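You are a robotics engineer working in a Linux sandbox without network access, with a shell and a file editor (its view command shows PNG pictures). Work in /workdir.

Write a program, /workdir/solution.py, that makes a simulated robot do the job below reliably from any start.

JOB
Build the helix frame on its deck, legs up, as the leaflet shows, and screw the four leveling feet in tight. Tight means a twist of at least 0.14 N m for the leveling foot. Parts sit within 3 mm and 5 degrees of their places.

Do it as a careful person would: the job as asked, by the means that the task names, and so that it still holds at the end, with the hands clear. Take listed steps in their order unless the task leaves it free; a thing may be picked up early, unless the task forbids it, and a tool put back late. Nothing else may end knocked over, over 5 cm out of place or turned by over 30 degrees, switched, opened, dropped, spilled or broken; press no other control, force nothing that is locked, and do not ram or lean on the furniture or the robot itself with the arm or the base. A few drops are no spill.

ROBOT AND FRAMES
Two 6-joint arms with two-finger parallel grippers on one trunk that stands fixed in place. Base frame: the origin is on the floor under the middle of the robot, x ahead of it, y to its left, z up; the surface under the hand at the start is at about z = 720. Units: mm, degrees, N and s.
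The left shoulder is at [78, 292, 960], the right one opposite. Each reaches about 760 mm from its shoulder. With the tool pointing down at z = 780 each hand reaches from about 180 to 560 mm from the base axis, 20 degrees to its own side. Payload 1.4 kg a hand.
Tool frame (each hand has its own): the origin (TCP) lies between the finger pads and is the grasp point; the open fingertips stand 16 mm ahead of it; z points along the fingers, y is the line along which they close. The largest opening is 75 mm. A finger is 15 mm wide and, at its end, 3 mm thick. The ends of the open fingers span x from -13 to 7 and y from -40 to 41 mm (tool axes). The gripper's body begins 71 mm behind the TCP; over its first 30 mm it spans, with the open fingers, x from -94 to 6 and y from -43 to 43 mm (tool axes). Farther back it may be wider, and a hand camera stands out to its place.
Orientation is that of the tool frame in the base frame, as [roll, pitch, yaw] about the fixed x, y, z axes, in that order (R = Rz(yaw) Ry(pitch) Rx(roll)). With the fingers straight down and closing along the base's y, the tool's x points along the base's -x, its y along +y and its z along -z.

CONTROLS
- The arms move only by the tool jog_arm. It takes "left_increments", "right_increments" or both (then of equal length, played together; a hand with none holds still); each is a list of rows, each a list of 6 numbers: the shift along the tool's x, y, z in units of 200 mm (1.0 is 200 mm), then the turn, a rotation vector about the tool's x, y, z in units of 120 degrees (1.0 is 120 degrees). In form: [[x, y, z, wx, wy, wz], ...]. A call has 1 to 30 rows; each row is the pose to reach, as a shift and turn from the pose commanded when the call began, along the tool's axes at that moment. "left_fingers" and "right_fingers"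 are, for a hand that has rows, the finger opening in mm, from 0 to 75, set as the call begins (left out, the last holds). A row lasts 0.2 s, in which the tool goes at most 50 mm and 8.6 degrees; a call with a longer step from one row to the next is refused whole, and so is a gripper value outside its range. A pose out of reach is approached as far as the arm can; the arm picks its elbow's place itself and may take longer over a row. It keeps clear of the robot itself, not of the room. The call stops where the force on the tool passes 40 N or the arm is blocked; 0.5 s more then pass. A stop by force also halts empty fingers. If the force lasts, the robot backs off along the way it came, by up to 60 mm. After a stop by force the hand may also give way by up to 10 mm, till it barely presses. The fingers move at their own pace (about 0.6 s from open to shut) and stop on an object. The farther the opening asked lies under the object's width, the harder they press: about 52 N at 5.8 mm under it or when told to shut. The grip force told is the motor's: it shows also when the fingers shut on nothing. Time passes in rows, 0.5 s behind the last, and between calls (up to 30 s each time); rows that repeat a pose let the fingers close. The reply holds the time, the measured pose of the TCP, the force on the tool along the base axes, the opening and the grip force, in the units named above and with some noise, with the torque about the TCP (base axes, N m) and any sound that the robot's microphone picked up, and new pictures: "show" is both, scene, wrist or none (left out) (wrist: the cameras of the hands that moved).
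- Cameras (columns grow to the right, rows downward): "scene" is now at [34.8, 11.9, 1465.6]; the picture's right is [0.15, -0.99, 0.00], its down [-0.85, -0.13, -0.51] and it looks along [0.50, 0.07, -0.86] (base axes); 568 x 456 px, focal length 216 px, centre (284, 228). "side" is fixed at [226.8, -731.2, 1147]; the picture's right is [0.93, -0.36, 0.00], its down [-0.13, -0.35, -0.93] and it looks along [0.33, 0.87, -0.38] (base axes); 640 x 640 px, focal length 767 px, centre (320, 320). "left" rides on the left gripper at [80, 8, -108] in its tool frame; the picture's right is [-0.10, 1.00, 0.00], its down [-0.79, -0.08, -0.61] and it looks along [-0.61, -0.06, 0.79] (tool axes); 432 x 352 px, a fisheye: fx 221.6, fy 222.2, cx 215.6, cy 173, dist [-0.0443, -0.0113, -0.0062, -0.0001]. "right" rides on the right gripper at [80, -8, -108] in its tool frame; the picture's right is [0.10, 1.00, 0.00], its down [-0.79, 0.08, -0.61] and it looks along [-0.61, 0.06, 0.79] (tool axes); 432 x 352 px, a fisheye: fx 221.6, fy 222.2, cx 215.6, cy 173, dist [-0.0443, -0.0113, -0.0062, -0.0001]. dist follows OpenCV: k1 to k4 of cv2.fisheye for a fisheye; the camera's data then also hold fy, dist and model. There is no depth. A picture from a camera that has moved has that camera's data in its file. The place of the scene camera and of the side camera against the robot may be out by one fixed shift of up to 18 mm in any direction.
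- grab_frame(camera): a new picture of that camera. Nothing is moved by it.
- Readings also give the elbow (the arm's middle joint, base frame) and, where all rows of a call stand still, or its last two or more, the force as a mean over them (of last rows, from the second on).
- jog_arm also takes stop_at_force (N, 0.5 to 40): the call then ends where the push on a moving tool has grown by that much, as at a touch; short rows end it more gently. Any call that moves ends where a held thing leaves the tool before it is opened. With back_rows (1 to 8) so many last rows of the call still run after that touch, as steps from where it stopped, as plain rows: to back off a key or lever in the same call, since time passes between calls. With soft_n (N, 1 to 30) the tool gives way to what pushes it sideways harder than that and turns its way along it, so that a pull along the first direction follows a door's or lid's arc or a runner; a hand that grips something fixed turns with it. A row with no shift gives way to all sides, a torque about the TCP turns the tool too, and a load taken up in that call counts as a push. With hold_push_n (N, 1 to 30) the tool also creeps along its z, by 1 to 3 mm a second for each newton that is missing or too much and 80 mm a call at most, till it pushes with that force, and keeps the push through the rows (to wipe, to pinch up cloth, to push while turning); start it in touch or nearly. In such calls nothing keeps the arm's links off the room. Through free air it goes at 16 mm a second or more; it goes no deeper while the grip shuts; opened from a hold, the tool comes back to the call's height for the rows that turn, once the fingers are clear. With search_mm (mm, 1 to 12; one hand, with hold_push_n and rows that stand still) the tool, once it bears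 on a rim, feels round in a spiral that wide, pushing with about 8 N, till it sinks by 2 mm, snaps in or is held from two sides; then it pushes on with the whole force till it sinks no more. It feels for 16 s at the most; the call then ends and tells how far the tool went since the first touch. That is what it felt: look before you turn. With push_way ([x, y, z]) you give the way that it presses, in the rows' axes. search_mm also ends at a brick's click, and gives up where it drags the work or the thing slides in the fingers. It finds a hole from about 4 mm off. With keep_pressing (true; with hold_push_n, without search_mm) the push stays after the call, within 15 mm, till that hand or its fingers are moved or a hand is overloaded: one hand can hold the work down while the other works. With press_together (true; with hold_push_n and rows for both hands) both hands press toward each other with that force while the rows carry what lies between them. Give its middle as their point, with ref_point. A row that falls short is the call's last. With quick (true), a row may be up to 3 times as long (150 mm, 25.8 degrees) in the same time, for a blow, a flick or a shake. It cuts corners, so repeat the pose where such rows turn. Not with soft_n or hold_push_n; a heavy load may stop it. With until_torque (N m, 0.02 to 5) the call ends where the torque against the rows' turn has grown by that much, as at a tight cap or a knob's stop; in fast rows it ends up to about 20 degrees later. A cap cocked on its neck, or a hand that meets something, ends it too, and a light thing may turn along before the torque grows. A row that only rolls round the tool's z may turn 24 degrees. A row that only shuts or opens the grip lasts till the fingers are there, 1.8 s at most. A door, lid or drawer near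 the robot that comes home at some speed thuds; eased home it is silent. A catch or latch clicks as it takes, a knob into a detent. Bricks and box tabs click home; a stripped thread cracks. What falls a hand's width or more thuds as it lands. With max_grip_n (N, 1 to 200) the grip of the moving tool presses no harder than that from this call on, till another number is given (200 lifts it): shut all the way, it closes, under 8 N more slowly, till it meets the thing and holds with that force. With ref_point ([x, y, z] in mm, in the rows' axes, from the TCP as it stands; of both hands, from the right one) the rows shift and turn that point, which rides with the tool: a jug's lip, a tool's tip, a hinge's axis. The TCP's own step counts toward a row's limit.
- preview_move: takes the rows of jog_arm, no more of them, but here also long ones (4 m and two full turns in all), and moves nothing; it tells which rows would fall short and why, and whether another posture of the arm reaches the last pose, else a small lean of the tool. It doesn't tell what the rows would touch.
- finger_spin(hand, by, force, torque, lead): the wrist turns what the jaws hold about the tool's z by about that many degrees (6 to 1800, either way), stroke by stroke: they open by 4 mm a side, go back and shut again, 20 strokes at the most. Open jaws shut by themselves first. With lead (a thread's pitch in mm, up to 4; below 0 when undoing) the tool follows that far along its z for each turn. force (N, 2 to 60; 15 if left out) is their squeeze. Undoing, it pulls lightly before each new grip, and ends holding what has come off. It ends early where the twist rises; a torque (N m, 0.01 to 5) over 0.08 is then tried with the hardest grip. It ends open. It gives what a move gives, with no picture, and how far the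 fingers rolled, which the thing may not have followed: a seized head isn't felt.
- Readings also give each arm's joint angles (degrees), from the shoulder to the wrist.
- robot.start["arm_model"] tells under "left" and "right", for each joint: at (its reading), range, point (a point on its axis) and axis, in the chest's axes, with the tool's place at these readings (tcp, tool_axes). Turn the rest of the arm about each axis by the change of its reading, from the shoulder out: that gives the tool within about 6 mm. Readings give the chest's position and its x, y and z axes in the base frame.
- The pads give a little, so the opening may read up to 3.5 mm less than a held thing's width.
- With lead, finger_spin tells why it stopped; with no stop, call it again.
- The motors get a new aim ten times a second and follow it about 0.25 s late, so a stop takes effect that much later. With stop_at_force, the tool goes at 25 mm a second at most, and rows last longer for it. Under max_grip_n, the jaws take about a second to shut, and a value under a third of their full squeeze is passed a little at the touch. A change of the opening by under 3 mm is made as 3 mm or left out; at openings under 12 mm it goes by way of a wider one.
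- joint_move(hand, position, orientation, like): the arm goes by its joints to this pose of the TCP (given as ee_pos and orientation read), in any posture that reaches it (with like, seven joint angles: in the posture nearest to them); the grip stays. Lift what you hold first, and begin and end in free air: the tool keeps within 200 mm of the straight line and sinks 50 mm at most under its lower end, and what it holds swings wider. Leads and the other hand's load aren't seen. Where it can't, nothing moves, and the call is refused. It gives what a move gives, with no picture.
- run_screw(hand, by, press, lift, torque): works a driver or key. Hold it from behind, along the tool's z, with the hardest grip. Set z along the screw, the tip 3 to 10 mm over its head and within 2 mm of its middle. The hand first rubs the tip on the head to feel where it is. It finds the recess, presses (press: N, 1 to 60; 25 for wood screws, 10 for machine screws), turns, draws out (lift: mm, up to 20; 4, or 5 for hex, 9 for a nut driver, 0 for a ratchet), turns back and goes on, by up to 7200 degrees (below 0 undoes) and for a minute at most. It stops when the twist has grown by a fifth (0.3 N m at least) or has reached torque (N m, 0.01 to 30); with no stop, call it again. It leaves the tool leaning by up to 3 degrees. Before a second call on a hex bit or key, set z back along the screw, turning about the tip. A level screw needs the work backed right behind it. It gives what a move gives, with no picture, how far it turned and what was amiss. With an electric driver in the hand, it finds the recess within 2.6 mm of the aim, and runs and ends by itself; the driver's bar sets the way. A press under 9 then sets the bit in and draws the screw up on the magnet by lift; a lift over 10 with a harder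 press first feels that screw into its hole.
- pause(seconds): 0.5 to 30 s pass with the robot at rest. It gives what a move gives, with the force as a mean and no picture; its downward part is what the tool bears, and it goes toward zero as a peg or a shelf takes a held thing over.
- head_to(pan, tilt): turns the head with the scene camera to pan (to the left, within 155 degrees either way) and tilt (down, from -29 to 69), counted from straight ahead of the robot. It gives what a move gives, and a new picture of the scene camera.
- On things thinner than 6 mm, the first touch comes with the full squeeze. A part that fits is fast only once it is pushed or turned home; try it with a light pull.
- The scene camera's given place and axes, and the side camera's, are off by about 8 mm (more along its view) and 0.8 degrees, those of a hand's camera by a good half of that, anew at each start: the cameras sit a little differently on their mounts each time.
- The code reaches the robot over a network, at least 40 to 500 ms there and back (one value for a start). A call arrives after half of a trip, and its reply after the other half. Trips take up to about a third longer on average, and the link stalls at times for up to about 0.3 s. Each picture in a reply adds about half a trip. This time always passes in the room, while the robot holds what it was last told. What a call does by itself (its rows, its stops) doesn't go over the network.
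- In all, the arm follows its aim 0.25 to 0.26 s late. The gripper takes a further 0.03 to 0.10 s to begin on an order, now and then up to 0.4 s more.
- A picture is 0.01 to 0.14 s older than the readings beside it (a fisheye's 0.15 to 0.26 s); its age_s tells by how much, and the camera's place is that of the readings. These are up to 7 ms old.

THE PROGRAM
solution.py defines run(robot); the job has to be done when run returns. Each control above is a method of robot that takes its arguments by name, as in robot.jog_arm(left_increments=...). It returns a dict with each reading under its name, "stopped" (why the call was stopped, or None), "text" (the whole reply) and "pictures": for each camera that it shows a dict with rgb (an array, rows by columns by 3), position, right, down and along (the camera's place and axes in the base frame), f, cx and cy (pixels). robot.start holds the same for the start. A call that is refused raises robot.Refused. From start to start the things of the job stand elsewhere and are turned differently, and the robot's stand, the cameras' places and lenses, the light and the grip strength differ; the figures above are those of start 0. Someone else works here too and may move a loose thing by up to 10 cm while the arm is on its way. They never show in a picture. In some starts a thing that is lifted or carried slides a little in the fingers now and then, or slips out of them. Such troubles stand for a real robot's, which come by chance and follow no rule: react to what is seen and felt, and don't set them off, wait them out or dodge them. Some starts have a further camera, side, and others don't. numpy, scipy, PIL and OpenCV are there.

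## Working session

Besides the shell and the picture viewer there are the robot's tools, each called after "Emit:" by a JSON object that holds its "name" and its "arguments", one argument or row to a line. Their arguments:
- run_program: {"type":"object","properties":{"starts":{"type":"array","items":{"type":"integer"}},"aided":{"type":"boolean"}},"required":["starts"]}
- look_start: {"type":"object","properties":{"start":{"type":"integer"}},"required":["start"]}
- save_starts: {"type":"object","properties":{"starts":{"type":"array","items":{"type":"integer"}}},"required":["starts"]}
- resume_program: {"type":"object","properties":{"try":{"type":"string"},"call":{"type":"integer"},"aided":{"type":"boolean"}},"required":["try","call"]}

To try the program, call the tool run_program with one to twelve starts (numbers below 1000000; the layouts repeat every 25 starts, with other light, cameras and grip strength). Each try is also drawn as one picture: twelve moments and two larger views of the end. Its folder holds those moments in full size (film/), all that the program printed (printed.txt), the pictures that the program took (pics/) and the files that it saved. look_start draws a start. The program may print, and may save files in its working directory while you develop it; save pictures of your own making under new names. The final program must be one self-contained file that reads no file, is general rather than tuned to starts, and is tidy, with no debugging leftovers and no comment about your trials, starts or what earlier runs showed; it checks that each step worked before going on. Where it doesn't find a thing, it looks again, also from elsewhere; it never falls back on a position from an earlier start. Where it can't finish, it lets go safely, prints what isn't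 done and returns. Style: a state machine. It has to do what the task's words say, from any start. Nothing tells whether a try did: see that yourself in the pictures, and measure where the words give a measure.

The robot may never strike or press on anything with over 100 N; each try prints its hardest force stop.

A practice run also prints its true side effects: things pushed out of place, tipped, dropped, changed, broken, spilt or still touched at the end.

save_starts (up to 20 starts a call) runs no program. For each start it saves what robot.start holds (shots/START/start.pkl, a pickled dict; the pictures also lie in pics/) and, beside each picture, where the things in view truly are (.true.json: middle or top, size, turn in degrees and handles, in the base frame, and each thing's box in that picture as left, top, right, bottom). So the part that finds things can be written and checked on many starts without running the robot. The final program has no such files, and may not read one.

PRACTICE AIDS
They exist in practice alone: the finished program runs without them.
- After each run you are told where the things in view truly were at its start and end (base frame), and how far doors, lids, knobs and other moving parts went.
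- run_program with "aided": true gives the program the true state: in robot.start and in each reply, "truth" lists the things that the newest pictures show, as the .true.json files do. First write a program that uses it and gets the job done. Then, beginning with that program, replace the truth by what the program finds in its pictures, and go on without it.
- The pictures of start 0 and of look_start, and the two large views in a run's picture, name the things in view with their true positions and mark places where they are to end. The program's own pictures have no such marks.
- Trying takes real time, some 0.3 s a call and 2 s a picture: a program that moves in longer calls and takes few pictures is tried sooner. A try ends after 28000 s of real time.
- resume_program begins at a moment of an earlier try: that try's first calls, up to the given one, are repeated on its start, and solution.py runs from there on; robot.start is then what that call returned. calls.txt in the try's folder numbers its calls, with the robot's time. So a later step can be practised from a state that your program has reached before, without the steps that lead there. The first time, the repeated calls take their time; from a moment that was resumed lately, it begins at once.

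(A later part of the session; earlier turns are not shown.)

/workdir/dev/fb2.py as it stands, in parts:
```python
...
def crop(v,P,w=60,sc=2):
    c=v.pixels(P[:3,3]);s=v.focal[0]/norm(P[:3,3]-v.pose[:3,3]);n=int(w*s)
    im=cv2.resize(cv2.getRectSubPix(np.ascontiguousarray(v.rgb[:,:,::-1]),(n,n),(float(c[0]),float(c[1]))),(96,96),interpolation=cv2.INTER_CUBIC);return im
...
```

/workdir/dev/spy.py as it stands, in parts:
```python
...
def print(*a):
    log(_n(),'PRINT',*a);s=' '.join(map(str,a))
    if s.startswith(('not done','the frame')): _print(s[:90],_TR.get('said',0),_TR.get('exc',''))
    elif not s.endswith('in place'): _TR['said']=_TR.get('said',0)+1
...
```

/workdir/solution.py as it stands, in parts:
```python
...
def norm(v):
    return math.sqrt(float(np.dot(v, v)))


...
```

Emit:
{"name": "run_program", "arguments": {
  "starts": [277,279,281,283,286,288,290,292,294,295,296,297]
}}

```text
start 277: the program ran to its end; ended at 1415 s after 557 calls; force stops 0; side effects: none; picture: runs/029_start277/film.png
truly, at the start (base frame, mm): frame deck middle [375.0, -62.0, 740.0], turned -178.0 degrees; long joist middle [379.0, 237.0, 751.0], turned 3.0 degrees; cross joist middle [372.0, 362.0, 755.0], turned 3.0 degrees; long joist middle [382.0, 195.0, 751.0], turned 3.0 degrees; cross joist middle [375.0, 320.0, 755.0], turned 3.0 degrees; long joist middle [384.0, 153.0, 751.0], turned 3.0 degrees; cross joist middle [377.0, 278.0, 755.0], turned 3.0 degrees; frame leg middle [247.0, -393.0, 776.0], turned -103.0 degrees; frame leg middle [315.0, -408.0, 776.0], turned -103.0 degrees; frame leg middle [384.0, -424.0, 776.0], turned -103.0 degrees; frame leg middle [452.0, -439.0, 776.0], turned -103.0 degrees; leveling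 foot middle [274.0, -257.0, 739.0], turned 176.0 degrees; leveling foot middle [332.0, -358.0, 739.0], turned 28.0 degrees; leveling foot middle [465.0, -376.0, 741.0], turned -23.0 degrees; leveling foot middle [419.0, -271.0, 733.0], turned -7.0 degrees; joist rack middle [378.0, 258.0, 734.0], turned -87.0 degrees
truly, at the end (base frame, mm): frame deck middle [375.0, -63.0, 740.0], turned -178.0 degrees; long joist middle [371.0, 42.0, 745.0], turned 2.0 degrees; cross joist middle [510.0, -58.0, 749.0], turned -88.0 degrees; long joist middle [375.0, -63.0, 745.0], turned 2.0 degrees; cross joist middle [375.0, -62.0, 749.0], turned -88.0 degrees; long joist middle [378.0, -168.0, 745.0], turned 2.0 degrees; cross joist middle [239.0, -67.0, 749.0], turned -88.0 degrees; frame leg middle [260.0, -155.0, 779.0], turned -88.0 degrees; frame leg middle [254.0, 21.0, 779.0], turned -86.0 degrees; frame leg middle [496.0, -146.0, 779.0], turned -89.0 degrees; frame leg middle [490.0, 30.0, 779.0], turned 2.0 degrees; leveling foot middle [496.0, -146.0, 830.0], turned -21.0 degrees; leveling foot middle [260.0, -155.0, 830.0], turned -62.0 degrees; leveling foot middle [490.0, 30.0, 830.0], turned -100.0 degrees; leveling foot middle [254.0, 21.0, 830.0], turned -5.0 degrees; leg rack middle [360.0, -367.0, 731.0], turned -103.0 degrees
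long joist 1 is in place
long joist 2 is in place
long joist 3 is in place
cross joist 3 is in place
cross joist 2 is in place
cross joist 1 is in place
leg 4 is in place
leg 1 is in place
leg 2 is in place
leg 3 is in place
foot 4 is in place
foot 3 is in place
foot 1 is in place
foot 2 is in place
the frame is built and its feet are tight

start 279: the program ran to its end; ended at 1895 s after 693 calls; force stops 0; side effects: none; picture: runs/029_start279/film.png
truly, at the start (base frame, mm): frame deck middle [392.0, -58.0, 740.0], turned -100.0 degrees; long joist middle [405.0, 273.0, 751.0], turned 5.0 degrees; cross joist middle [394.0, 398.0, 755.0], turned 5.0 degrees; long joist middle [409.0, 231.0, 751.0], turned 5.0 degrees; cross joist middle [397.0, 357.0, 755.0], turned 5.0 degrees; long joist middle [413.0, 189.0, 751.0], turned 5.0 degrees; cross joist middle [401.0, 315.0, 755.0], turned 5.0 degrees; frame leg middle [269.0, -427.0, 776.0], turned -95.0 degrees; frame leg middle [339.0, -433.0, 776.0], turned -95.0 degrees; frame leg middle [409.0, -438.0, 776.0], turned -95.0 degrees; frame leg middle [479.0, -444.0, 776.0], turned -95.0 degrees; leveling foot middle [272.0, -363.0, 741.0], turned -37.0 degrees; leveling foot middle [353.0, -278.0, 733.0], turned -168.0 degrees; leveling foot middle [324.0, -391.0, 739.0], turned -123.0 degrees; leveling foot middle [462.0, -274.0, 733.0], turned 1.0 degrees; leg rack middle [378.0, -386.0, 731.0], turned -95.0 degrees
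truly, at the end (base frame, mm): frame deck middle [347.0, -56.0, 740.0], turned -101.0 degrees; long joist middle [347.0, -56.0, 745.0], turned -101.0 degrees; cross joist middle [320.0, -188.0, 749.0], turned -11.0 degrees; long joist middle [244.0, -35.0, 745.0], turned -101.0 degrees; cross joist middle [373.0, 77.0, 749.0], turned -11.0 degrees; long joist middle [450.0, -77.0, 745.0], turned -101.0 degrees; cross joist middle [347.0, -56.0, 749.0], turned -11.0 degrees; frame leg middle [410.0, -189.0, 779.0], turned -102.0 degrees; frame leg middle [237.0, -155.0, 779.0], turned -101.0 degrees; frame leg middle [456.0, 42.0, 779.0], turned -11.0 degrees; frame leg middle [284.0, 77.0, 779.0], turned 170.0 degrees; leveling foot middle [410.0, -189.0, 830.0], turned -141.0 degrees; leveling foot middle [284.0, 77.0, 830.0], turned -173.0 degrees; leveling foot middle [237.0, -155.0, 830.0], turned -26.0 degrees; leveling foot middle [456.0, 42.0, 830.0], turned 44.0 degrees; leg rack middle [378.0, -386.0, 731.0], turned -95.0 degrees
long joist 3 is in place
long joist 1 is in place
long joist 2 is in place
the cross joist lies otherwise in the fingers than thought
cross joist 1 is in place
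cross joist 2 is in place
cross joist 3 is in place
leg 3 is in place
leg 1 is in place
leg 2 is in place
leg 4 is in place
the foot didn't go home
foot 1 is in place
the foot didn't go home
the foot didn't go home
the foot didn't go home
foot 3 is in place
foot 2 is in place
foot 4 is in place
the frame is built and its feet are tight

start 281: the program ran to its end; ended at 1421 s after 550 calls; force stops 0; side effects: none; picture: runs/029_start281/film.png
truly, at the start (base frame, mm): frame deck middle [447.0, 3.0, 740.0], turned -91.0 degrees; long joist middle [433.0, 293.0, 751.0], turned 1.0 degrees; cross joist middle [431.0, 419.0, 755.0], turned 1.0 degrees; long joist middle [434.0, 251.0, 751.0], turned 1.0 degrees; cross joist middle [432.0, 377.0, 755.0], turned 1.0 degrees; long joist middle [435.0, 209.0, 751.0], turned 1.0 degrees; cross joist middle [433.0, 335.0, 755.0], turned 1.0 degrees; frame leg middle [311.0, -347.0, 776.0], turned -91.0 degrees; frame leg middle [381.0, -348.0, 776.0], turned -91.0 degrees; frame leg middle [451.0, -350.0, 776.0], turned -91.0 degrees; frame leg middle [521.0, -352.0, 776.0], turned -91.0 degrees; leveling foot middle [331.0, -297.0, 739.0], turned -134.0 degrees; leveling foot middle [324.0, -202.0, 739.0], turned 55.0 degrees; leveling foot middle [538.0, -193.0, 733.0], turned -175.0 degrees; leveling foot middle [485.0, -208.0, 739.0], turned 142.0 degrees; joist rack middle [433.0, 314.0, 734.0], turned -89.0 degrees
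truly, at the end (base frame, mm): frame deck middle [357.0, 3.0, 740.0], turned -91.0 degrees; long joist middle [357.0, 3.0, 745.0], turned -91.0 degrees; cross joist middle [354.0, -132.0, 749.0], turned -1.0 degrees; long joist middle [252.0, 5.0, 745.0], turned -91.0 degrees; cross joist middle [359.0, 138.0, 749.0], turned -1.0 degrees; long joist middle [462.0, 1.0, 745.0], turned -91.0 degrees; cross joist middle [357.0, 3.0, 749.0], turned -1.0 degrees; frame leg middle [443.0, -117.0, 779.0], turned -91.0 degrees; frame leg middle [267.0, -113.0, 779.0], turned -93.0 degrees; frame leg middle [447.0, 120.0, 779.0], turned 89.0 degrees; frame leg middle [271.0, 123.0, 779.0], turned -2.0 degrees; leveling foot middle [447.0, 120.0, 830.0], turned -61.0 degrees; leveling foot middle [271.0, 123.0, 830.0], turned 160.0 degrees; leveling foot middle [267.0, -113.0, 830.0], turned 94.0 degrees; leveling foot middle [443.0, -117.0, 830.0], turned -127.0 degrees; leg rack middle [418.0, -299.0, 731.0], turned -92.0 degrees
long joist 3 is in place
long joist 1 is in place
long joist 2 is in place
cross joist 1 is in place
cross joist 2 is in place
cross joist 3 is in place
leg 3 is in place
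leg 4 is in place
leg 1 is in place
leg 2 is in place
the foot is not where it was
foot 3 is in place
foot 4 is in place
foot 1 is in place
foot 2 is in place
the frame is built and its feet are tight

start 283: the program ran to its end; ended at 1714 s after 597 calls; force stops 0; side effects: none; picture: runs/029_start283/film.png
truly, at the start (base frame, mm): frame deck middle [401.0, -109.0, 740.0], turned -90.0 degrees; long joist middle [381.0, 189.0, 751.0], turned 0.0 degrees; cross joist middle [382.0, 314.0, 755.0], turned 0.0 degrees; long joist middle [381.0, 147.0, 751.0], turned 0.0 degrees; cross joist middle [382.0, 273.0, 755.0], turned 0.0 degrees; long joist middle [381.0, 105.0, 751.0], turned 0.0 degrees; cross joist middle [381.0, 231.0, 755.0], turned 0.0 degrees; frame leg middle [278.0, -443.0, 776.0], turned -99.0 degrees; frame leg middle [347.0, -454.0, 776.0], turned -99.0 degrees; frame leg middle [417.0, -464.0, 776.0], turned -99.0 degrees; frame leg middle [486.0, -475.0, 776.0], turned -99.0 degrees; leveling foot middle [293.0, -344.0, 743.0], turned -99.0 degrees; leveling foot middle [351.0, -408.0, 739.0], turned -126.0 degrees; leveling foot middle [448.0, -426.0, 739.0], turned -90.0 degrees; leveling foot middle [484.0, -315.0, 733.0], turned -105.0 degrees; joist rack middle [381.0, 210.0, 734.0], turned -90.0 degrees
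truly, at the end (base frame, mm): frame deck middle [348.0, -108.0, 740.0], turned -91.0 degrees; long joist middle [348.0, -109.0, 745.0], turned -91.0 degrees; cross joist middle [346.0, -244.0, 749.0], turned -1.0 degrees; long joist middle [243.0, -106.0, 745.0], turned -91.0 degrees; cross joist middle [348.0, -108.0, 749.0], turned -1.0 degrees; long joist middle [453.0, -111.0, 745.0], turned 89.0 degrees; cross joist middle [352.0, 27.0, 749.0], turned -1.0 degrees; frame leg middle [264.0, 12.0, 779.0], turned -93.0 degrees; frame leg middle [439.0, 8.0, 779.0], turned -92.0 degrees; frame leg middle [257.0, -224.0, 779.0], turned -92.0 degrees; frame leg middle [434.0, -229.0, 779.0], turned 176.0 degrees; leveling foot middle [257.0, -224.0, 830.0], turned -76.0 degrees; leveling foot middle [264.0, 12.0, 830.0], turned -131.0 degrees; leveling foot middle [439.0, 8.0, 830.0], turned 122.0 degrees; leveling foot middle [434.0, -229.0, 830.0], turned -160.0 degrees; leg rack middle [389.0, -410.0, 731.0], turned -99.0 degrees
long joist 3 is in place
long joist 2 is in place
long joist 1 is in place
cross joist 3 is in place
cross joist 2 is in place
cross joist 1 is in place
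leg 2 is in place
leg 1 is in place
leg 3 is in place
leg 4 is in place
the foot didn't go home
foot 2 is in place
foot 1 is in place
foot 3 is in place
foot 4 is in place
the frame is built and its feet are tight

start 286: the program ran to its end; ended at 1779 s after 582 calls; force stops 0; side effects: none; picture: runs/029_start286/film.png
truly, at the start (base frame, mm): frame deck middle [472.0, -101.0, 740.0], turned -89.0 degrees; long joist middle [470.0, 198.0, 751.0], turned -1.0 degrees; cross joist middle [473.0, 324.0, 755.0], turned -1.0 degrees; long joist middle [470.0, 156.0, 751.0], turned -1.0 degrees; cross joist middle [472.0, 282.0, 755.0], turned -1.0 degrees; long joist middle [469.0, 114.0, 751.0], turned -1.0 degrees; cross joist middle [471.0, 240.0, 755.0], turned -1.0 degrees; frame leg middle [298.0, -476.0, 776.0], turned -80.0 degrees; frame leg middle [367.0, -465.0, 776.0], turned -80.0 degrees; frame leg middle [436.0, -453.0, 776.0], turned -80.0 degrees; frame leg middle [505.0, -441.0, 776.0], turned -80.0 degrees; leveling foot middle [341.0, -397.0, 739.0], turned -88.0 degrees; leveling foot middle [402.0, -328.0, 739.0], turned 158.0 degrees; leveling foot middle [330.0, -314.0, 733.0], turned 178.0 degrees; leveling foot middle [476.0, -399.0, 739.0], turned 79.0 degrees; leg rack middle [393.0, -409.0, 731.0], turned -80.0 degrees
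truly, at the end (base frame, mm): frame deck middle [358.0, -100.0, 740.0], turned -90.0 degrees; long joist middle [463.0, -100.0, 745.0], turned -90.0 degrees; cross joist middle [358.0, -235.0, 749.0], turned 0.0 degrees; long joist middle [358.0, -100.0, 745.0], turned -90.0 degrees; cross joist middle [358.0, -100.0, 749.0], turned 0.0 degrees; long joist middle [253.0, -100.0, 745.0], turned -90.0 degrees; cross joist middle [358.0, 35.0, 749.0], turned 0.0 degrees; frame leg middle [270.0, 18.0, 779.0], turned -91.0 degrees; frame leg middle [446.0, 19.0, 779.0], turned -90.0 degrees; frame leg middle [270.0, -218.0, 779.0], turned -92.0 degrees; frame leg middle [447.0, -218.0, 779.0], turned 0.0 degrees; leveling foot middle [446.0, 19.0, 830.0], turned 20.0 degrees; leveling foot middle [270.0, 18.0, 830.0], turned 58.0 degrees; leveling foot middle [270.0, -218.0, 830.0], turned -178.0 degrees; leveling foot middle [447.0, -218.0, 830.0], turned 173.0 degrees; leg rack middle [393.0, -409.0, 731.0], turned -80.0 degrees
the long joist lies otherwise in the fingers than thought
long joist 3 is in place
long joist 2 is in place
long joist 1 is in place
cross joist 3 is in place
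cross joist 2 is in place
cross joist 1 is in place
leg 2 is in place
leg 1 is in place
leg 3 is in place
leg 4 is in place
foot 2 is in place
foot 1 is in place
foot 4 is in place
foot 3 is in place
the frame is built and its feet are tight

start 288: the program ran to its end; ended at 1486 s after 585 calls; force stops 0; side effects: none; picture: runs/029_start288/film.png
truly, at the start (base frame, mm): frame deck middle [461.0, -41.0, 740.0], turned 172.0 degrees; long joist middle [455.0, 268.0, 751.0], turned -1.0 degrees; cross joist middle [456.0, 394.0, 755.0], turned -1.0 degrees; long joist middle [454.0, 226.0, 751.0], turned -1.0 degrees; cross joist middle [456.0, 352.0, 755.0], turned -1.0 degrees; long joist middle [453.0, 184.0, 751.0], turned -1.0 degrees; cross joist middle [455.0, 310.0, 755.0], turned -1.0 degrees; frame leg middle [401.0, -420.0, 776.0], turned -86.0 degrees; frame leg middle [471.0, -415.0, 776.0], turned -86.0 degrees; frame leg middle [540.0, -410.0, 776.0], turned -86.0 degrees; frame leg middle [610.0, -405.0, 776.0], turned -86.0 degrees; leveling foot middle [403.0, -379.0, 739.0], turned 30.0 degrees; leveling foot middle [580.0, -357.0, 739.0], turned 65.0 degrees; leveling foot middle [519.0, -278.0, 739.0], turned 80.0 degrees; leveling foot middle [575.0, -259.0, 739.0], turned -35.0 degrees; joist rack middle [455.0, 289.0, 734.0], turned -91.0 degrees
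truly, at the end (base frame, mm): frame deck middle [386.0, -38.0, 740.0], turned 171.0 degrees; long joist middle [403.0, 66.0, 745.0], turned -9.0 degrees; cross joist middle [386.0, -38.0, 749.0], turned -99.0 degrees; long joist middle [386.0, -38.0, 745.0], turned -9.0 degrees; cross joist middle [520.0, -59.0, 749.0], turned -99.0 degrees; long joist middle [369.0, -141.0, 745.0], turned -9.0 degrees; cross joist middle [252.0, -17.0, 749.0], turned -99.0 degrees; frame leg middle [255.0, -106.0, 779.0], turned -101.0 degrees; frame leg middle [284.0, 68.0, 779.0], turned -100.0 degrees; frame leg middle [517.0, 30.0, 779.0], turned 80.0 degrees; frame leg middle [489.0, -143.0, 779.0], turned -9.0 degrees; leveling foot middle [284.0, 68.0, 830.0], turned -131.0 degrees; leveling foot middle [517.0, 30.0, 830.0], turned 170.0 degrees; leveling foot middle [255.0, -106.0, 830.0], turned -25.0 degrees; leveling foot middle [489.0, -143.0, 830.0], turned -48.0 degrees; joist rack middle [455.0, 289.0, 734.0], turned -91.0 degrees
long joist 1 is in place
long joist 2 is in place
long joist 3 is in place
cross joist 3 is in place
cross joist 1 is in place
cross joist 2 is in place
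leg 4 is in place
leg 3 is in place
leg 1 is in place
leg 2 is in place
foot 2 is in place
foot 4 is in place
foot 3 is in place
foot 1 is in place
the frame is built and its feet are tight

start 290: the program ran to its end; ended at 1665 s after 635 calls; force stops 0; side effects: none; picture: runs/029_start290/film.png
truly, at the start (base frame, mm): frame deck middle [529.0, -24.0, 740.0], turned 171.0 degrees; long joist middle [559.0, 290.0, 751.0], turned 8.0 degrees; cross joist middle [542.0, 415.0, 755.0], turned 8.0 degrees; long joist middle [564.0, 249.0, 751.0], turned 8.0 degrees; cross joist middle [547.0, 373.0, 755.0], turned 8.0 degrees; long joist middle [570.0, 207.0, 751.0], turned 8.0 degrees; cross joist middle [553.0, 332.0, 755.0], turned 8.0 degrees; frame leg middle [415.0, -368.0, 776.0], turned -87.0 degrees; frame leg middle [485.0, -364.0, 776.0], turned -87.0 degrees; frame leg middle [555.0, -360.0, 776.0], turned -87.0 degrees; frame leg middle [624.0, -356.0, 776.0], turned -87.0 degrees; leveling foot middle [498.0, -215.0, 739.0], turned -94.0 degrees; leveling foot middle [438.0, -319.0, 739.0], turned 47.0 degrees; leveling foot middle [501.0, -295.0, 739.0], turned 74.0 degrees; leveling foot middle [635.0, -221.0, 739.0], turned -172.0 degrees; leg rack middle [517.0, -312.0, 731.0], turned -87.0 degrees
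truly, at the end (base frame, mm): frame deck middle [431.0, -20.0, 740.0], turned 171.0 degrees; long joist middle [448.0, 83.0, 745.0], turned -10.0 degrees; cross joist middle [564.0, -43.0, 749.0], turned -100.0 degrees; long joist middle [431.0, -20.0, 745.0], turned -10.0 degrees; cross joist middle [431.0, -20.0, 749.0], turned -99.0 degrees; long joist middle [413.0, -124.0, 745.0], turned -10.0 degrees; cross joist middle [297.0, 3.0, 749.0], turned -100.0 degrees; frame leg middle [300.0, -87.0, 779.0], turned -101.0 degrees; frame leg middle [329.0, 87.0, 779.0], turned -100.0 degrees; frame leg middle [562.0, 47.0, 779.0], turned -10.0 degrees; frame leg middle [533.0, -127.0, 779.0], turned -9.0 degrees; leveling foot middle [329.0, 87.0, 830.0], turned -32.0 degrees; leveling foot middle [300.0, -87.0, 830.0], turned -12.0 degrees; leveling foot middle [562.0, 47.0, 830.0], turned 61.0 degrees; leveling foot middle [533.0, -127.0, 830.0], turned 175.0 degrees; leg rack middle [516.0, -312.0, 731.0], turned -86.0 degrees
long joist 1 is in place
long joist 2 is in place
long joist 3 is in place
cross joist 3 is in place
cross joist 1 is in place
cross joist 2 is in place
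leg 4 is in place
leg 3 is in place
leg 2 is in place
leg 1 is in place
foot 4 is in place
foot 3 is in place
foot 1 is in place
foot 2 is in place
the frame is built and its feet are tight

start 292: the program ran to its end; ended at 1776 s after 605 calls; force stops 0; side effects: none; picture: runs/029_start292/film.png
truly, at the start (base frame, mm): frame deck middle [510.0, -39.0, 740.0], turned -90.0 degrees; long joist middle [497.0, 255.0, 751.0], turned 2.0 degrees; cross joist middle [493.0, 381.0, 755.0], turned 2.0 degrees; long joist middle [498.0, 213.0, 751.0], turned 2.0 degrees; cross joist middle [494.0, 339.0, 755.0], turned 2.0 degrees; long joist middle [500.0, 172.0, 751.0], turned 2.0 degrees; cross joist middle [495.0, 297.0, 755.0], turned 2.0 degrees; frame leg middle [365.0, -405.0, 776.0], turned -90.0 degrees; frame leg middle [435.0, -405.0, 776.0], turned -90.0 degrees; frame leg middle [505.0, -405.0, 776.0], turned -90.0 degrees; frame leg middle [575.0, -405.0, 776.0], turned -90.0 degrees; leveling foot middle [439.0, -236.0, 733.0], turned 153.0 degrees; leveling foot middle [456.0, -363.0, 739.0], turned -77.0 degrees; leveling foot middle [352.0, -207.0, 733.0], turned 27.0 degrees; leveling foot middle [529.0, -273.0, 739.0], turned -114.0 degrees; joist rack middle [496.0, 276.0, 734.0], turned -88.0 degrees
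truly, at the end (base frame, mm): frame deck middle [376.0, -22.0, 740.0], turned -91.0 degrees; long joist middle [271.0, -20.0, 745.0], turned -92.0 degrees; cross joist middle [379.0, 113.0, 749.0], turned -1.0 degrees; long joist middle [376.0, -22.0, 745.0], turned -92.0 degrees; cross joist middle [375.0, -22.0, 749.0], turned -1.0 degrees; long joist middle [481.0, -25.0, 745.0], turned -92.0 degrees; cross joist middle [372.0, -158.0, 749.0], turned -1.0 degrees; frame leg middle [461.0, -142.0, 779.0], turned -92.0 degrees; frame leg middle [284.0, -138.0, 779.0], turned -94.0 degrees; frame leg middle [466.0, 94.0, 779.0], turned 89.0 degrees; frame leg middle [290.0, 98.0, 779.0], turned -2.0 degrees; leveling foot middle [466.0, 94.0, 830.0], turned -17.0 degrees; leveling foot middle [461.0, -142.0, 830.0], turned -140.0 degrees; leveling foot middle [290.0, 98.0, 830.0], turned 52.0 degrees; leveling foot middle [284.0, -138.0, 830.0], turned -178.0 degrees; leg rack middle [470.0, -355.0, 731.0], turned -90.0 degrees
the long joist lies otherwise in the fingers than thought
long joist 1 is in place
long joist 2 is in place
long joist 3 is in place
cross joist 1 is in place
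cross joist 2 is in place
cross joist 3 is in place
leg 3 is in place
leg 4 is in place
leg 1 is in place
leg 2 is in place
foot 3 is in place
foot 4 is in place
foot 1 is in place
foot 2 is in place
the frame is built and its feet are tight

start 294: the program ran to its end; ended at 1458 s after 565 calls; force stops 0; side effects: none; picture: runs/029_start294/film.png
truly, at the start (base frame, mm): frame deck middle [478.0, -45.0, 740.0], turned -92.0 degrees; long joist middle [463.0, 246.0, 751.0], turned 0.0 degrees; cross joist middle [464.0, 372.0, 755.0], turned 0.0 degrees; long joist middle [462.0, 204.0, 751.0], turned 0.0 degrees; cross joist middle [463.0, 330.0, 755.0], turned 0.0 degrees; long joist middle [462.0, 162.0, 751.0], turned 0.0 degrees; cross joist middle [463.0, 288.0, 755.0], turned 0.0 degrees; frame leg middle [406.0, -416.0, 776.0], turned -91.0 degrees; frame leg middle [476.0, -418.0, 776.0], turned -91.0 degrees; frame leg middle [546.0, -420.0, 776.0], turned -91.0 degrees; frame leg middle [616.0, -422.0, 776.0], turned -91.0 degrees; leveling foot middle [409.0, -316.0, 743.0], turned -91.0 degrees; leveling foot middle [563.0, -344.0, 737.0], turned 148.0 degrees; leveling foot middle [400.0, -260.0, 733.0], turned 44.0 degrees; leveling foot middle [470.0, -341.0, 737.0], turned 160.0 degrees; leg rack middle [513.0, -369.0, 731.0], turned -91.0 degrees
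truly, at the end (base frame, mm): frame deck middle [382.0, -45.0, 740.0], turned -92.0 degrees; long joist middle [277.0, -42.0, 745.0], turned -92.0 degrees; cross joist middle [387.0, 90.0, 749.0], turned -2.0 degrees; long joist middle [382.0, -45.0, 745.0], turned -92.0 degrees; cross joist middle [382.0, -45.0, 749.0], turned -2.0 degrees; long joist middle [487.0, -49.0, 745.0], turned -92.0 degrees; cross joist middle [377.0, -180.0, 749.0], turned -2.0 degrees; frame leg middle [466.0, -166.0, 779.0], turned -92.0 degrees; frame leg middle [289.0, -160.0, 779.0], turned -92.0 degrees; frame leg middle [298.0, 77.0, 779.0], turned 178.0 degrees; frame leg middle [474.0, 70.0, 779.0], turned -2.0 degrees; leveling foot middle [466.0, -166.0, 830.0], turned -62.0 degrees; leveling foot middle [474.0, 70.0, 830.0], turned -76.0 degrees; leveling foot middle [289.0, -160.0, 830.0], turned 74.0 degrees; leveling foot middle [298.0, 77.0, 830.0], turned 32.0 degrees; joist rack middle [463.0, 267.0, 734.0], turned -90.0 degrees
long joist 1 is in place
long joist 2 is in place
long joist 3 is in place
cross joist 1 is in place
cross joist 2 is in place
cross joist 3 is in place
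leg 3 is in place
leg 1 is in place
leg 2 is in place
leg 4 is in place
foot 4 is in place
foot 3 is in place
foot 1 is in place
foot 2 is in place
the frame is built and its feet are tight

start 295: the program ran to its end; ended at 1970 s after 725 calls; force stops 0; side effects: none; picture: runs/029_start295/film.png
truly, at the start (base frame, mm): frame deck middle [576.0, -106.0, 740.0], turned -89.0 degrees; long joist middle [566.0, 210.0, 751.0], turned -6.0 degrees; cross joist middle [580.0, 335.0, 755.0], turned -6.0 degrees; long joist middle [561.0, 168.0, 751.0], turned -6.0 degrees; cross joist middle [575.0, 294.0, 755.0], turned -6.0 degrees; long joist middle [557.0, 127.0, 751.0], turned -6.0 degrees; cross joist middle [571.0, 252.0, 755.0], turned -6.0 degrees; frame leg middle [451.0, -485.0, 776.0], turned -82.0 degrees; frame leg middle [521.0, -475.0, 776.0], turned -82.0 degrees; frame leg middle [590.0, -465.0, 776.0], turned -82.0 degrees; frame leg middle [659.0, -456.0, 776.0], turned -82.0 degrees; leveling foot middle [515.0, -319.0, 733.0], turned -15.0 degrees; leveling foot middle [544.0, -423.0, 739.0], turned -159.0 degrees; leveling foot middle [576.0, -366.0, 743.0], turned -82.0 degrees; leveling foot middle [634.0, -402.0, 739.0], turned -67.0 degrees; leg rack middle [549.0, -421.0, 731.0], turned -82.0 degrees
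truly, at the end (base frame, mm): frame deck middle [478.0, -112.0, 740.0], turned -91.0 degrees; long joist middle [582.0, -115.0, 745.0], turned -91.0 degrees; cross joist middle [474.0, -248.0, 749.0], turned -1.0 degrees; long joist middle [477.0, -113.0, 745.0], turned -91.0 degrees; cross joist middle [477.0, -112.0, 749.0], turned -1.0 degrees; long joist middle [373.0, -111.0, 745.0], turned -91.0 degrees; cross joist middle [480.0, 23.0, 749.0], turned -1.0 degrees; frame leg middle [387.0, -229.0, 779.0], turned -94.0 degrees; frame leg middle [392.0, 7.0, 779.0], turned -93.0 degrees; frame leg middle [563.0, -233.0, 779.0], turned -91.0 degrees; frame leg middle [568.0, 4.0, 779.0], turned -1.0 degrees; leveling foot middle [387.0, -229.0, 830.0], turned -11.0 degrees; leveling foot middle [392.0, 7.0, 830.0], turned -64.0 degrees; leveling foot middle [563.0, -233.0, 830.0], turned -31.0 degrees; leveling foot middle [568.0, 4.0, 830.0], turned -18.0 degrees; leg rack middle [548.0, -420.0, 731.0], turned -82.0 degrees
long joist 3 is in place
long joist 2 is in place
long joist 1 is in place
cross joist 3 is in place
cross joist 2 is in place
cross joist 1 is in place
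leg 4 is in place
leg 1 is in place
leg 2 is in place
leg 3 is in place
the foot didn't go home
foot 2 is in place
foot 4 is in place
foot 1 is in place
foot 3 is in place
the frame is built and its feet are tight

start 296: the program ran to its end; ended at 1686 s after 636 calls; force stops 0; side effects: none; picture: runs/029_start296/film.png
truly, at the start (base frame, mm): frame deck middle [387.0, -85.0, 740.0], turned 171.0 degrees; long joist middle [366.0, 198.0, 751.0], turned 0.0 degrees; cross joist middle [366.0, 324.0, 755.0], turned 0.0 degrees; long joist middle [365.0, 156.0, 751.0], turned 0.0 degrees; cross joist middle [366.0, 282.0, 755.0], turned 0.0 degrees; long joist middle [365.0, 114.0, 751.0], turned 0.0 degrees; cross joist middle [366.0, 240.0, 755.0], turned 0.0 degrees; frame leg middle [259.0, -474.0, 776.0], turned -89.0 degrees; frame leg middle [329.0, -473.0, 776.0], turned -89.0 degrees; frame leg middle [399.0, -472.0, 776.0], turned -89.0 degrees; frame leg middle [469.0, -471.0, 776.0], turned -89.0 degrees; leveling foot middle [304.0, -326.0, 739.0], turned -114.0 degrees; leveling foot middle [393.0, -282.0, 733.0], turned -6.0 degrees; leveling foot middle [404.0, -427.0, 739.0], turned -13.0 degrees; leveling foot middle [492.0, -415.0, 739.0], turned -165.0 degrees; joist rack middle [366.0, 219.0, 734.0], turned -90.0 degrees
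truly, at the end (base frame, mm): frame deck middle [387.0, -86.0, 740.0], turned 170.0 degrees; long joist middle [405.0, 18.0, 745.0], turned -10.0 degrees; cross joist middle [521.0, -109.0, 749.0], turned -100.0 degrees; long joist middle [388.0, -86.0, 745.0], turned -10.0 degrees; cross joist middle [387.0, -86.0, 749.0], turned -99.0 degrees; long joist middle [370.0, -189.0, 745.0], turned -10.0 degrees; cross joist middle [254.0, -63.0, 749.0], turned -99.0 degrees; frame leg middle [256.0, -153.0, 779.0], turned -100.0 degrees; frame leg middle [285.0, 21.0, 779.0], turned -99.0 degrees; frame leg middle [489.0, -192.0, 779.0], turned -99.0 degrees; frame leg middle [518.0, -19.0, 779.0], turned -10.0 degrees; leveling foot middle [256.0, -153.0, 830.0], turned 176.0 degrees; leveling foot middle [489.0, -192.0, 830.0], turned 30.0 degrees; leveling foot middle [285.0, 21.0, 830.0], turned 22.0 degrees; leveling foot middle [518.0, -19.0, 830.0], turned 115.0 degrees; leg rack middle [363.0, -422.0, 731.0], turned -89.0 degrees
long joist 2 is in place
long joist 1 is in place
long joist 3 is in place
cross joist 3 is in place
cross joist 2 is in place
cross joist 1 is in place
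leg 4 is in place
leg 1 is in place
leg 2 is in place
leg 3 is in place
foot 4 is in place
foot 2 is in place
the foot lies otherwise in the fingers than thought
the foot lies otherwise in the fingers than thought
foot 1 is in place
foot 3 is in place
the frame is built and its feet are tight

start 297: the program ran to its end; ended at 1755 s after 621 calls; force stops 0; side effects: none; picture: runs/029_start297/film.png
truly, at the start (base frame, mm): frame deck middle [523.0, -149.0, 740.0], turned -87.0 degrees; long joist middle [487.0, 165.0, 751.0], turned -2.0 degrees; cross joist middle [491.0, 291.0, 755.0], turned -2.0 degrees; long joist middle [486.0, 123.0, 751.0], turned -2.0 degrees; cross joist middle [490.0, 249.0, 755.0], turned -2.0 degrees; long joist middle [485.0, 81.0, 751.0], turned -2.0 degrees; cross joist middle [489.0, 207.0, 755.0], turned -2.0 degrees; frame leg middle [363.0, -525.0, 776.0], turned -91.0 degrees; frame leg middle [433.0, -526.0, 776.0], turned -91.0 degrees; frame leg middle [503.0, -527.0, 776.0], turned -91.0 degrees; frame leg middle [573.0, -527.0, 776.0], turned -91.0 degrees; leveling foot middle [377.0, -355.0, 733.0], turned 24.0 degrees; leveling foot middle [367.0, -466.0, 739.0], turned -94.0 degrees; leveling foot middle [454.0, -351.0, 733.0], turned -4.0 degrees; leveling foot middle [580.0, -463.0, 739.0], turned 70.0 degrees; joist rack middle [488.0, 186.0, 734.0], turned -92.0 degrees
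truly, at the end (base frame, mm): frame deck middle [378.0, -151.0, 740.0], turned -87.0 degrees; long joist middle [377.0, -152.0, 745.0], turned -87.0 degrees; cross joist middle [384.0, -287.0, 749.0], turned 3.0 degrees; long joist middle [273.0, -157.0, 745.0], turned -87.0 degrees; cross joist middle [377.0, -151.0, 749.0], turned 3.0 degrees; long joist middle [482.0, -146.0, 745.0], turned 93.0 degrees; cross joist middle [371.0, -17.0, 749.0], turned 3.0 degrees; frame leg middle [284.0, -38.0, 779.0], turned -88.0 degrees; frame leg middle [295.0, -274.0, 779.0], turned -89.0 degrees; frame leg middle [459.0, -29.0, 779.0], turned -88.0 degrees; frame leg middle [471.0, -265.0, 779.0], turned -89.0 degrees; leveling foot middle [459.0, -29.0, 830.0], turned 139.0 degrees; leveling foot middle [295.0, -274.0, 830.0], turned 26.0 degrees; leveling foot middle [284.0, -38.0, 830.0], turned 20.0 degrees; leveling foot middle [471.0, -265.0, 830.0], turned 177.0 degrees; leg rack middle [469.0, -476.0, 731.0], turned -91.0 degrees
long joist 3 is in place
long joist 2 is in place
long joist 1 is in place
cross joist 2 is in place
cross joist 3 is in place
cross joist 1 is in place
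leg 4 is in place
leg 2 is in place
leg 1 is in place
leg 3 is in place
foot 2 is in place
the foot didn't go home
foot 1 is in place
foot 4 is in place
foot 3 is in place
the frame is built and its feet are tight
```

View /workdir/runs/029_start297/film.png

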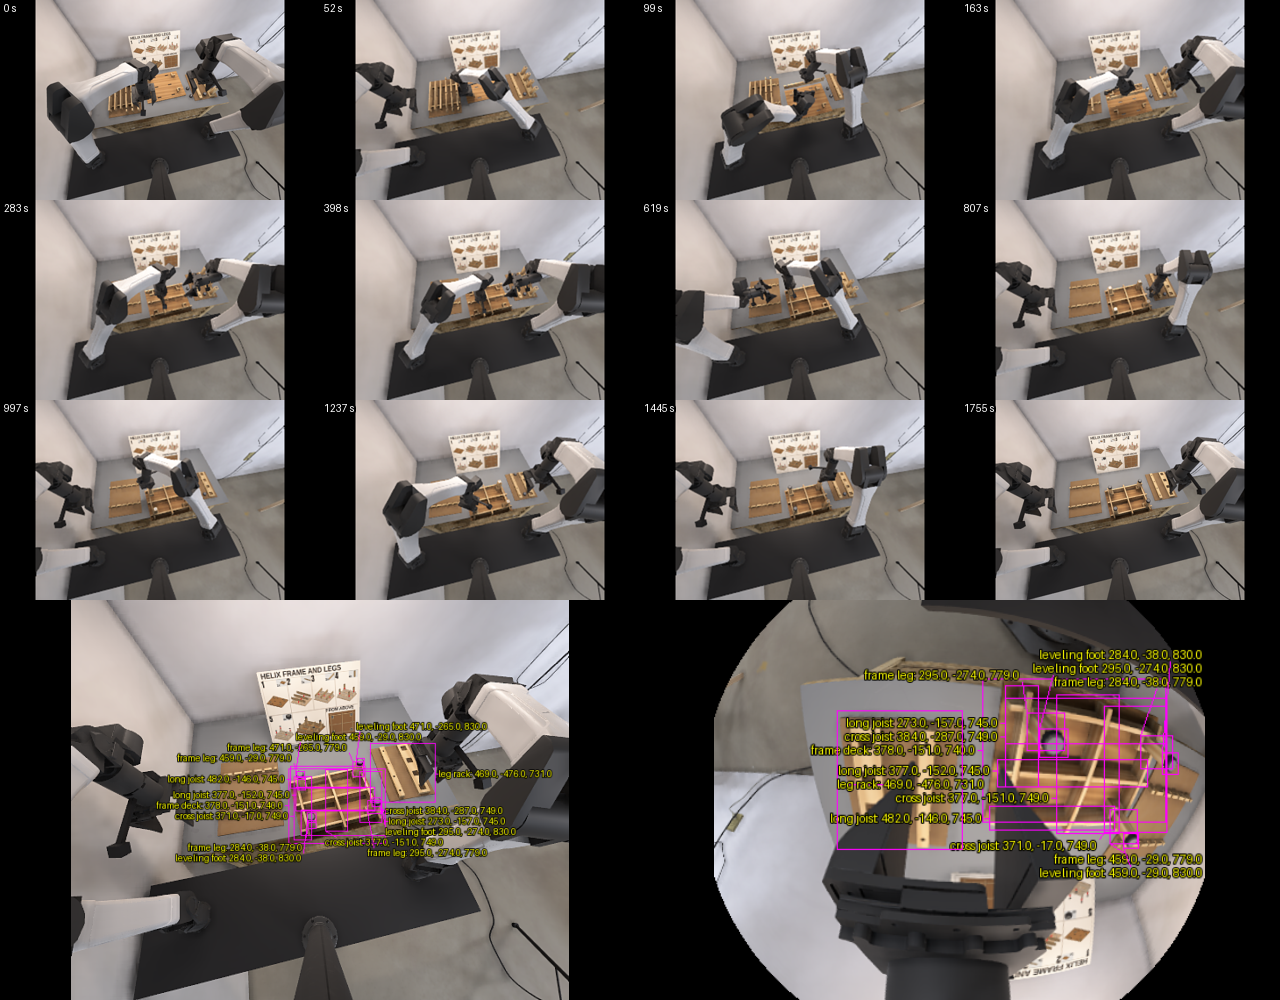

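```bash
cd /workdir; ls runs/029_start297 runs/029_start297/film; tail -5 runs/029_start297/calls.txt | cut -c1-300; cat dev/fin.py | head -40
```

```text
runs/029_start297:
calls.txt
film
film.png
pics
printed.txt
solution.py

runs/029_start297/film:
00_0s.png
01_52s.png
02_99s.png
03_163s.png
04_283s.png
05_398s.png
06_619s.png
07_807s.png
08_997s.png
09_1237s.png
10_1445s.png
11_1755s.png
617 1746.8 s jog_arm
618 1747.7 s jog_arm
619 1749.1 s jog_arm
620 1751.4 s jog_arm
621 1754.6 s jog_arm
import pickle,glob,sys,numpy as np
def last(d):
    f=open(d+'/rec.pkl','rb');T={};seq=[]
    while True:
        try: n,k,r=pickle.load(f)
        except Exception: break
        if r.get('truth') and r.get('pictures'): seq.append(r['truth'])
    return seq
for d in sorted(glob.glob('/workdir/runs/'+sys.argv[1]+'*')):
    seq=last(d);tr=[t for t in seq if sum(x['name']=='frame leg' for x in t)>=3 and any(x['name']=='frame deck' for x in t)][-1]
    dk=[t for t in tr if t['name']=='frame deck'][0]
    if d.endswith('204'): print(tr[0],tr[-1])
    print(d[-12:],[(round((t['yaw']-dk['yaw']+45)%90-45,1),t['tilt']) for t in tr if t['name']=='frame leg'],[(round((t['yaw']-dk['yaw']+45)%90-45,1),t['tilt']) for t in tr if 'joist' in t['name'] and 'rack' not in t['name']])
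```

```bash
cd /workdir/dev; cat > meas.py <<'EOF'
import numpy as np
# deck(x,y,yaw); long (x,y,yaw)*3; cross*3; legs*4; feet (x,y)*4 -- all heights were 745/749/779/830
D={
277:((375,-63,-178),[(371,42,2),(375,-63,2),(378,-168,2)],[(510,-58,-88),(375,-62,-88),(239,-67,-88)],[(260,-155,-88),(254,21,-86),(496,-146,-89),(490,30,2)]),
279:((347,-56,-101),[(347,-56,-101),(244,-35,-101),(450,-77,-101)],[(320,-188,-11),(373,77,-11),(347,-56,-11)],[(410,-189,-102),(237,-155,-101),(456,42,-11),(284,77,170)]),
281:((357,3,-91),[(357,3,-91),(252,5,-91),(462,1,-91)],[(354,-132,-1),(359,138,-1),(357,3,-1)],[(443,-117,-91),(267,-113,-93),(447,120,89),(271,123,-2)]),
283:((348,-108,-91),[(348,-109,-91),(243,-106,-91),(453,-111,89)],[(346,-244,-1),(348,-108,-1),(352,27,-1)],[(264,12,-93),(439,8,-92),(257,-224,-92),(434,-229,176)]),
286:((358,-100,-90),[(463,-100,-90),(358,-100,-90),(253,-100,-90)],[(358,-235,0),(358,-100,0),(358,35,0)],[(270,18,-91),(446,19,-90),(270,-218,-92),(447,-218,0)]),
288:((386,-38,171),[(403,66,-9),(386,-38,-9),(369,-141,-9)],[(386,-38,-99),(520,-59,-99),(252,-17,-99)],[(255,-106,-101),(284,68,-100),(517,30,80),(489,-143,-9)]),
290:((431,-20,171),[(448,83,-10),(431,-20,-10),(413,-124,-10)],[(564,-43,-100),(431,-20,-99),(297,3,-100)],[(300,-87,-101),(329,87,-100),(562,47,-10),(533,-127,-9)]),
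292:((376,-22,-91),[(271,-20,-92),(376,-22,-92),(481,-25,-92)],[(379,113,-1),(375,-22,-1),(372,-158,-1)],[(461,-142,-92),(284,-138,-94),(466,94,89),(290,98,-2)]),
294:((382,-45,-92),[(277,-42,-92),(382,-45,-92),(487,-49,-92)],[(387,90,-2),(382,-45,-2),(377,-180,-2)],[(466,-166,-92),(289,-160,-92),(298,77,178),(474,70,-2)]),
295:((478,-112,-91),[(582,-115,-91),(477,-113,-91),(373,-111,-91)],[(474,-248,-1),(477,-112,-1),(480,23,-1)],[(387,-229,-94),(392,7,-93),(563,-233,-91),(568,4,-1)]),
296:((387,-86,170),[(405,18,-10),(388,-86,-10),(370,-189,-10)],[(521,-109,-100),(387,-86,-99),(254,-63,-99)],[(256,-153,-100),(285,21,-99),(489,-192,-99),(518,-19,-10)]),
297:((378,-151,-87),[(377,-152,-87),(273,-157,-87),(482,-146,93)],[(384,-287,3),(377,-151,3),(371,-17,3)],[(284,-38,-88),(295,-274,-89),(459,-29,-88),(471,-265,-89)]),
}
S=[[(0,y) for y in(-105,0,105)],[(x,0) for x in(-135,0,135)],[(x,y) for x in(-118,118) for y in(-88,88)]]
for n,(d,*groups) in D.items():
    a=np.radians(d[2]);R=np.array([[np.cos(a),np.sin(a)],[-np.sin(a),np.cos(a)]]);o=[]
    for g,s in zip(groups,S):
        P=np.array(g,float);q=(P[:,:2]-d[:2])@R.T;e=np.linalg.norm(q[:,None]-np.array(s),axis=2)
        assert len(set(e.argmin(1)))==len(s)
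        o.append('%.1f mm %.0f deg'%(e.min(1).max(),abs((P[:,2]-d[2]+45)%90-45).max()))
    print(n,' | '.join(o))
EOF
python3 meas.py; cd /workdir; cmp solution.py runs/029_start297/solution.py && echo same
python3 - <<'EOF'
from PIL import Image
import glob
ims=[]
for d in sorted(glob.glob('/workdir/runs/029_start*')):
    im=Image.open(sorted(glob.glob(d+'/film/*'))[-1]).convert('RGB');w,h=im.size
    ims.append(im.crop((int(w*.2),int(h*.12),int(w*.85),int(h*.68))).resize((480,332),Image.LANCZOS))
S=Image.new('RGB',(480*3,332*4))
for k,im in enumerate(ims):S.paste(im,(480*(k%3),332*(k//3)))
S.save('/tmp/ends.png')
EOF
```

```text
277 0.7 mm 0 deg | 1.3 mm 0 deg | 0.9 mm 2 deg
279 1.0 mm 0 deg | 1.3 mm 0 deg | 1.1 mm 1 deg
281 0.2 mm 0 deg | 0.6 mm 0 deg | 0.6 mm 2 deg
283 1.2 mm 0 deg | 1.6 mm 0 deg | 2.0 mm 3 deg
286 0.0 mm 0 deg | 0.0 mm 0 deg | 1.0 mm 2 deg
288 0.9 mm 0 deg | 0.7 mm 0 deg | 1.0 mm 2 deg
290 1.6 mm 1 deg | 2.0 mm 1 deg | 1.8 mm 2 deg
292 1.2 mm 1 deg | 1.9 mm 0 deg | 2.0 mm 3 deg
294 0.7 mm 0 deg | 0.3 mm 0 deg | 1.0 mm 0 deg
295 1.5 mm 0 deg | 1.9 mm 0 deg | 1.7 mm 3 deg
296 1.3 mm 0 deg | 1.1 mm 1 deg | 1.6 mm 1 deg
297 1.4 mm 0 deg | 1.6 mm 0 deg | 1.4 mm 2 deg
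same
```

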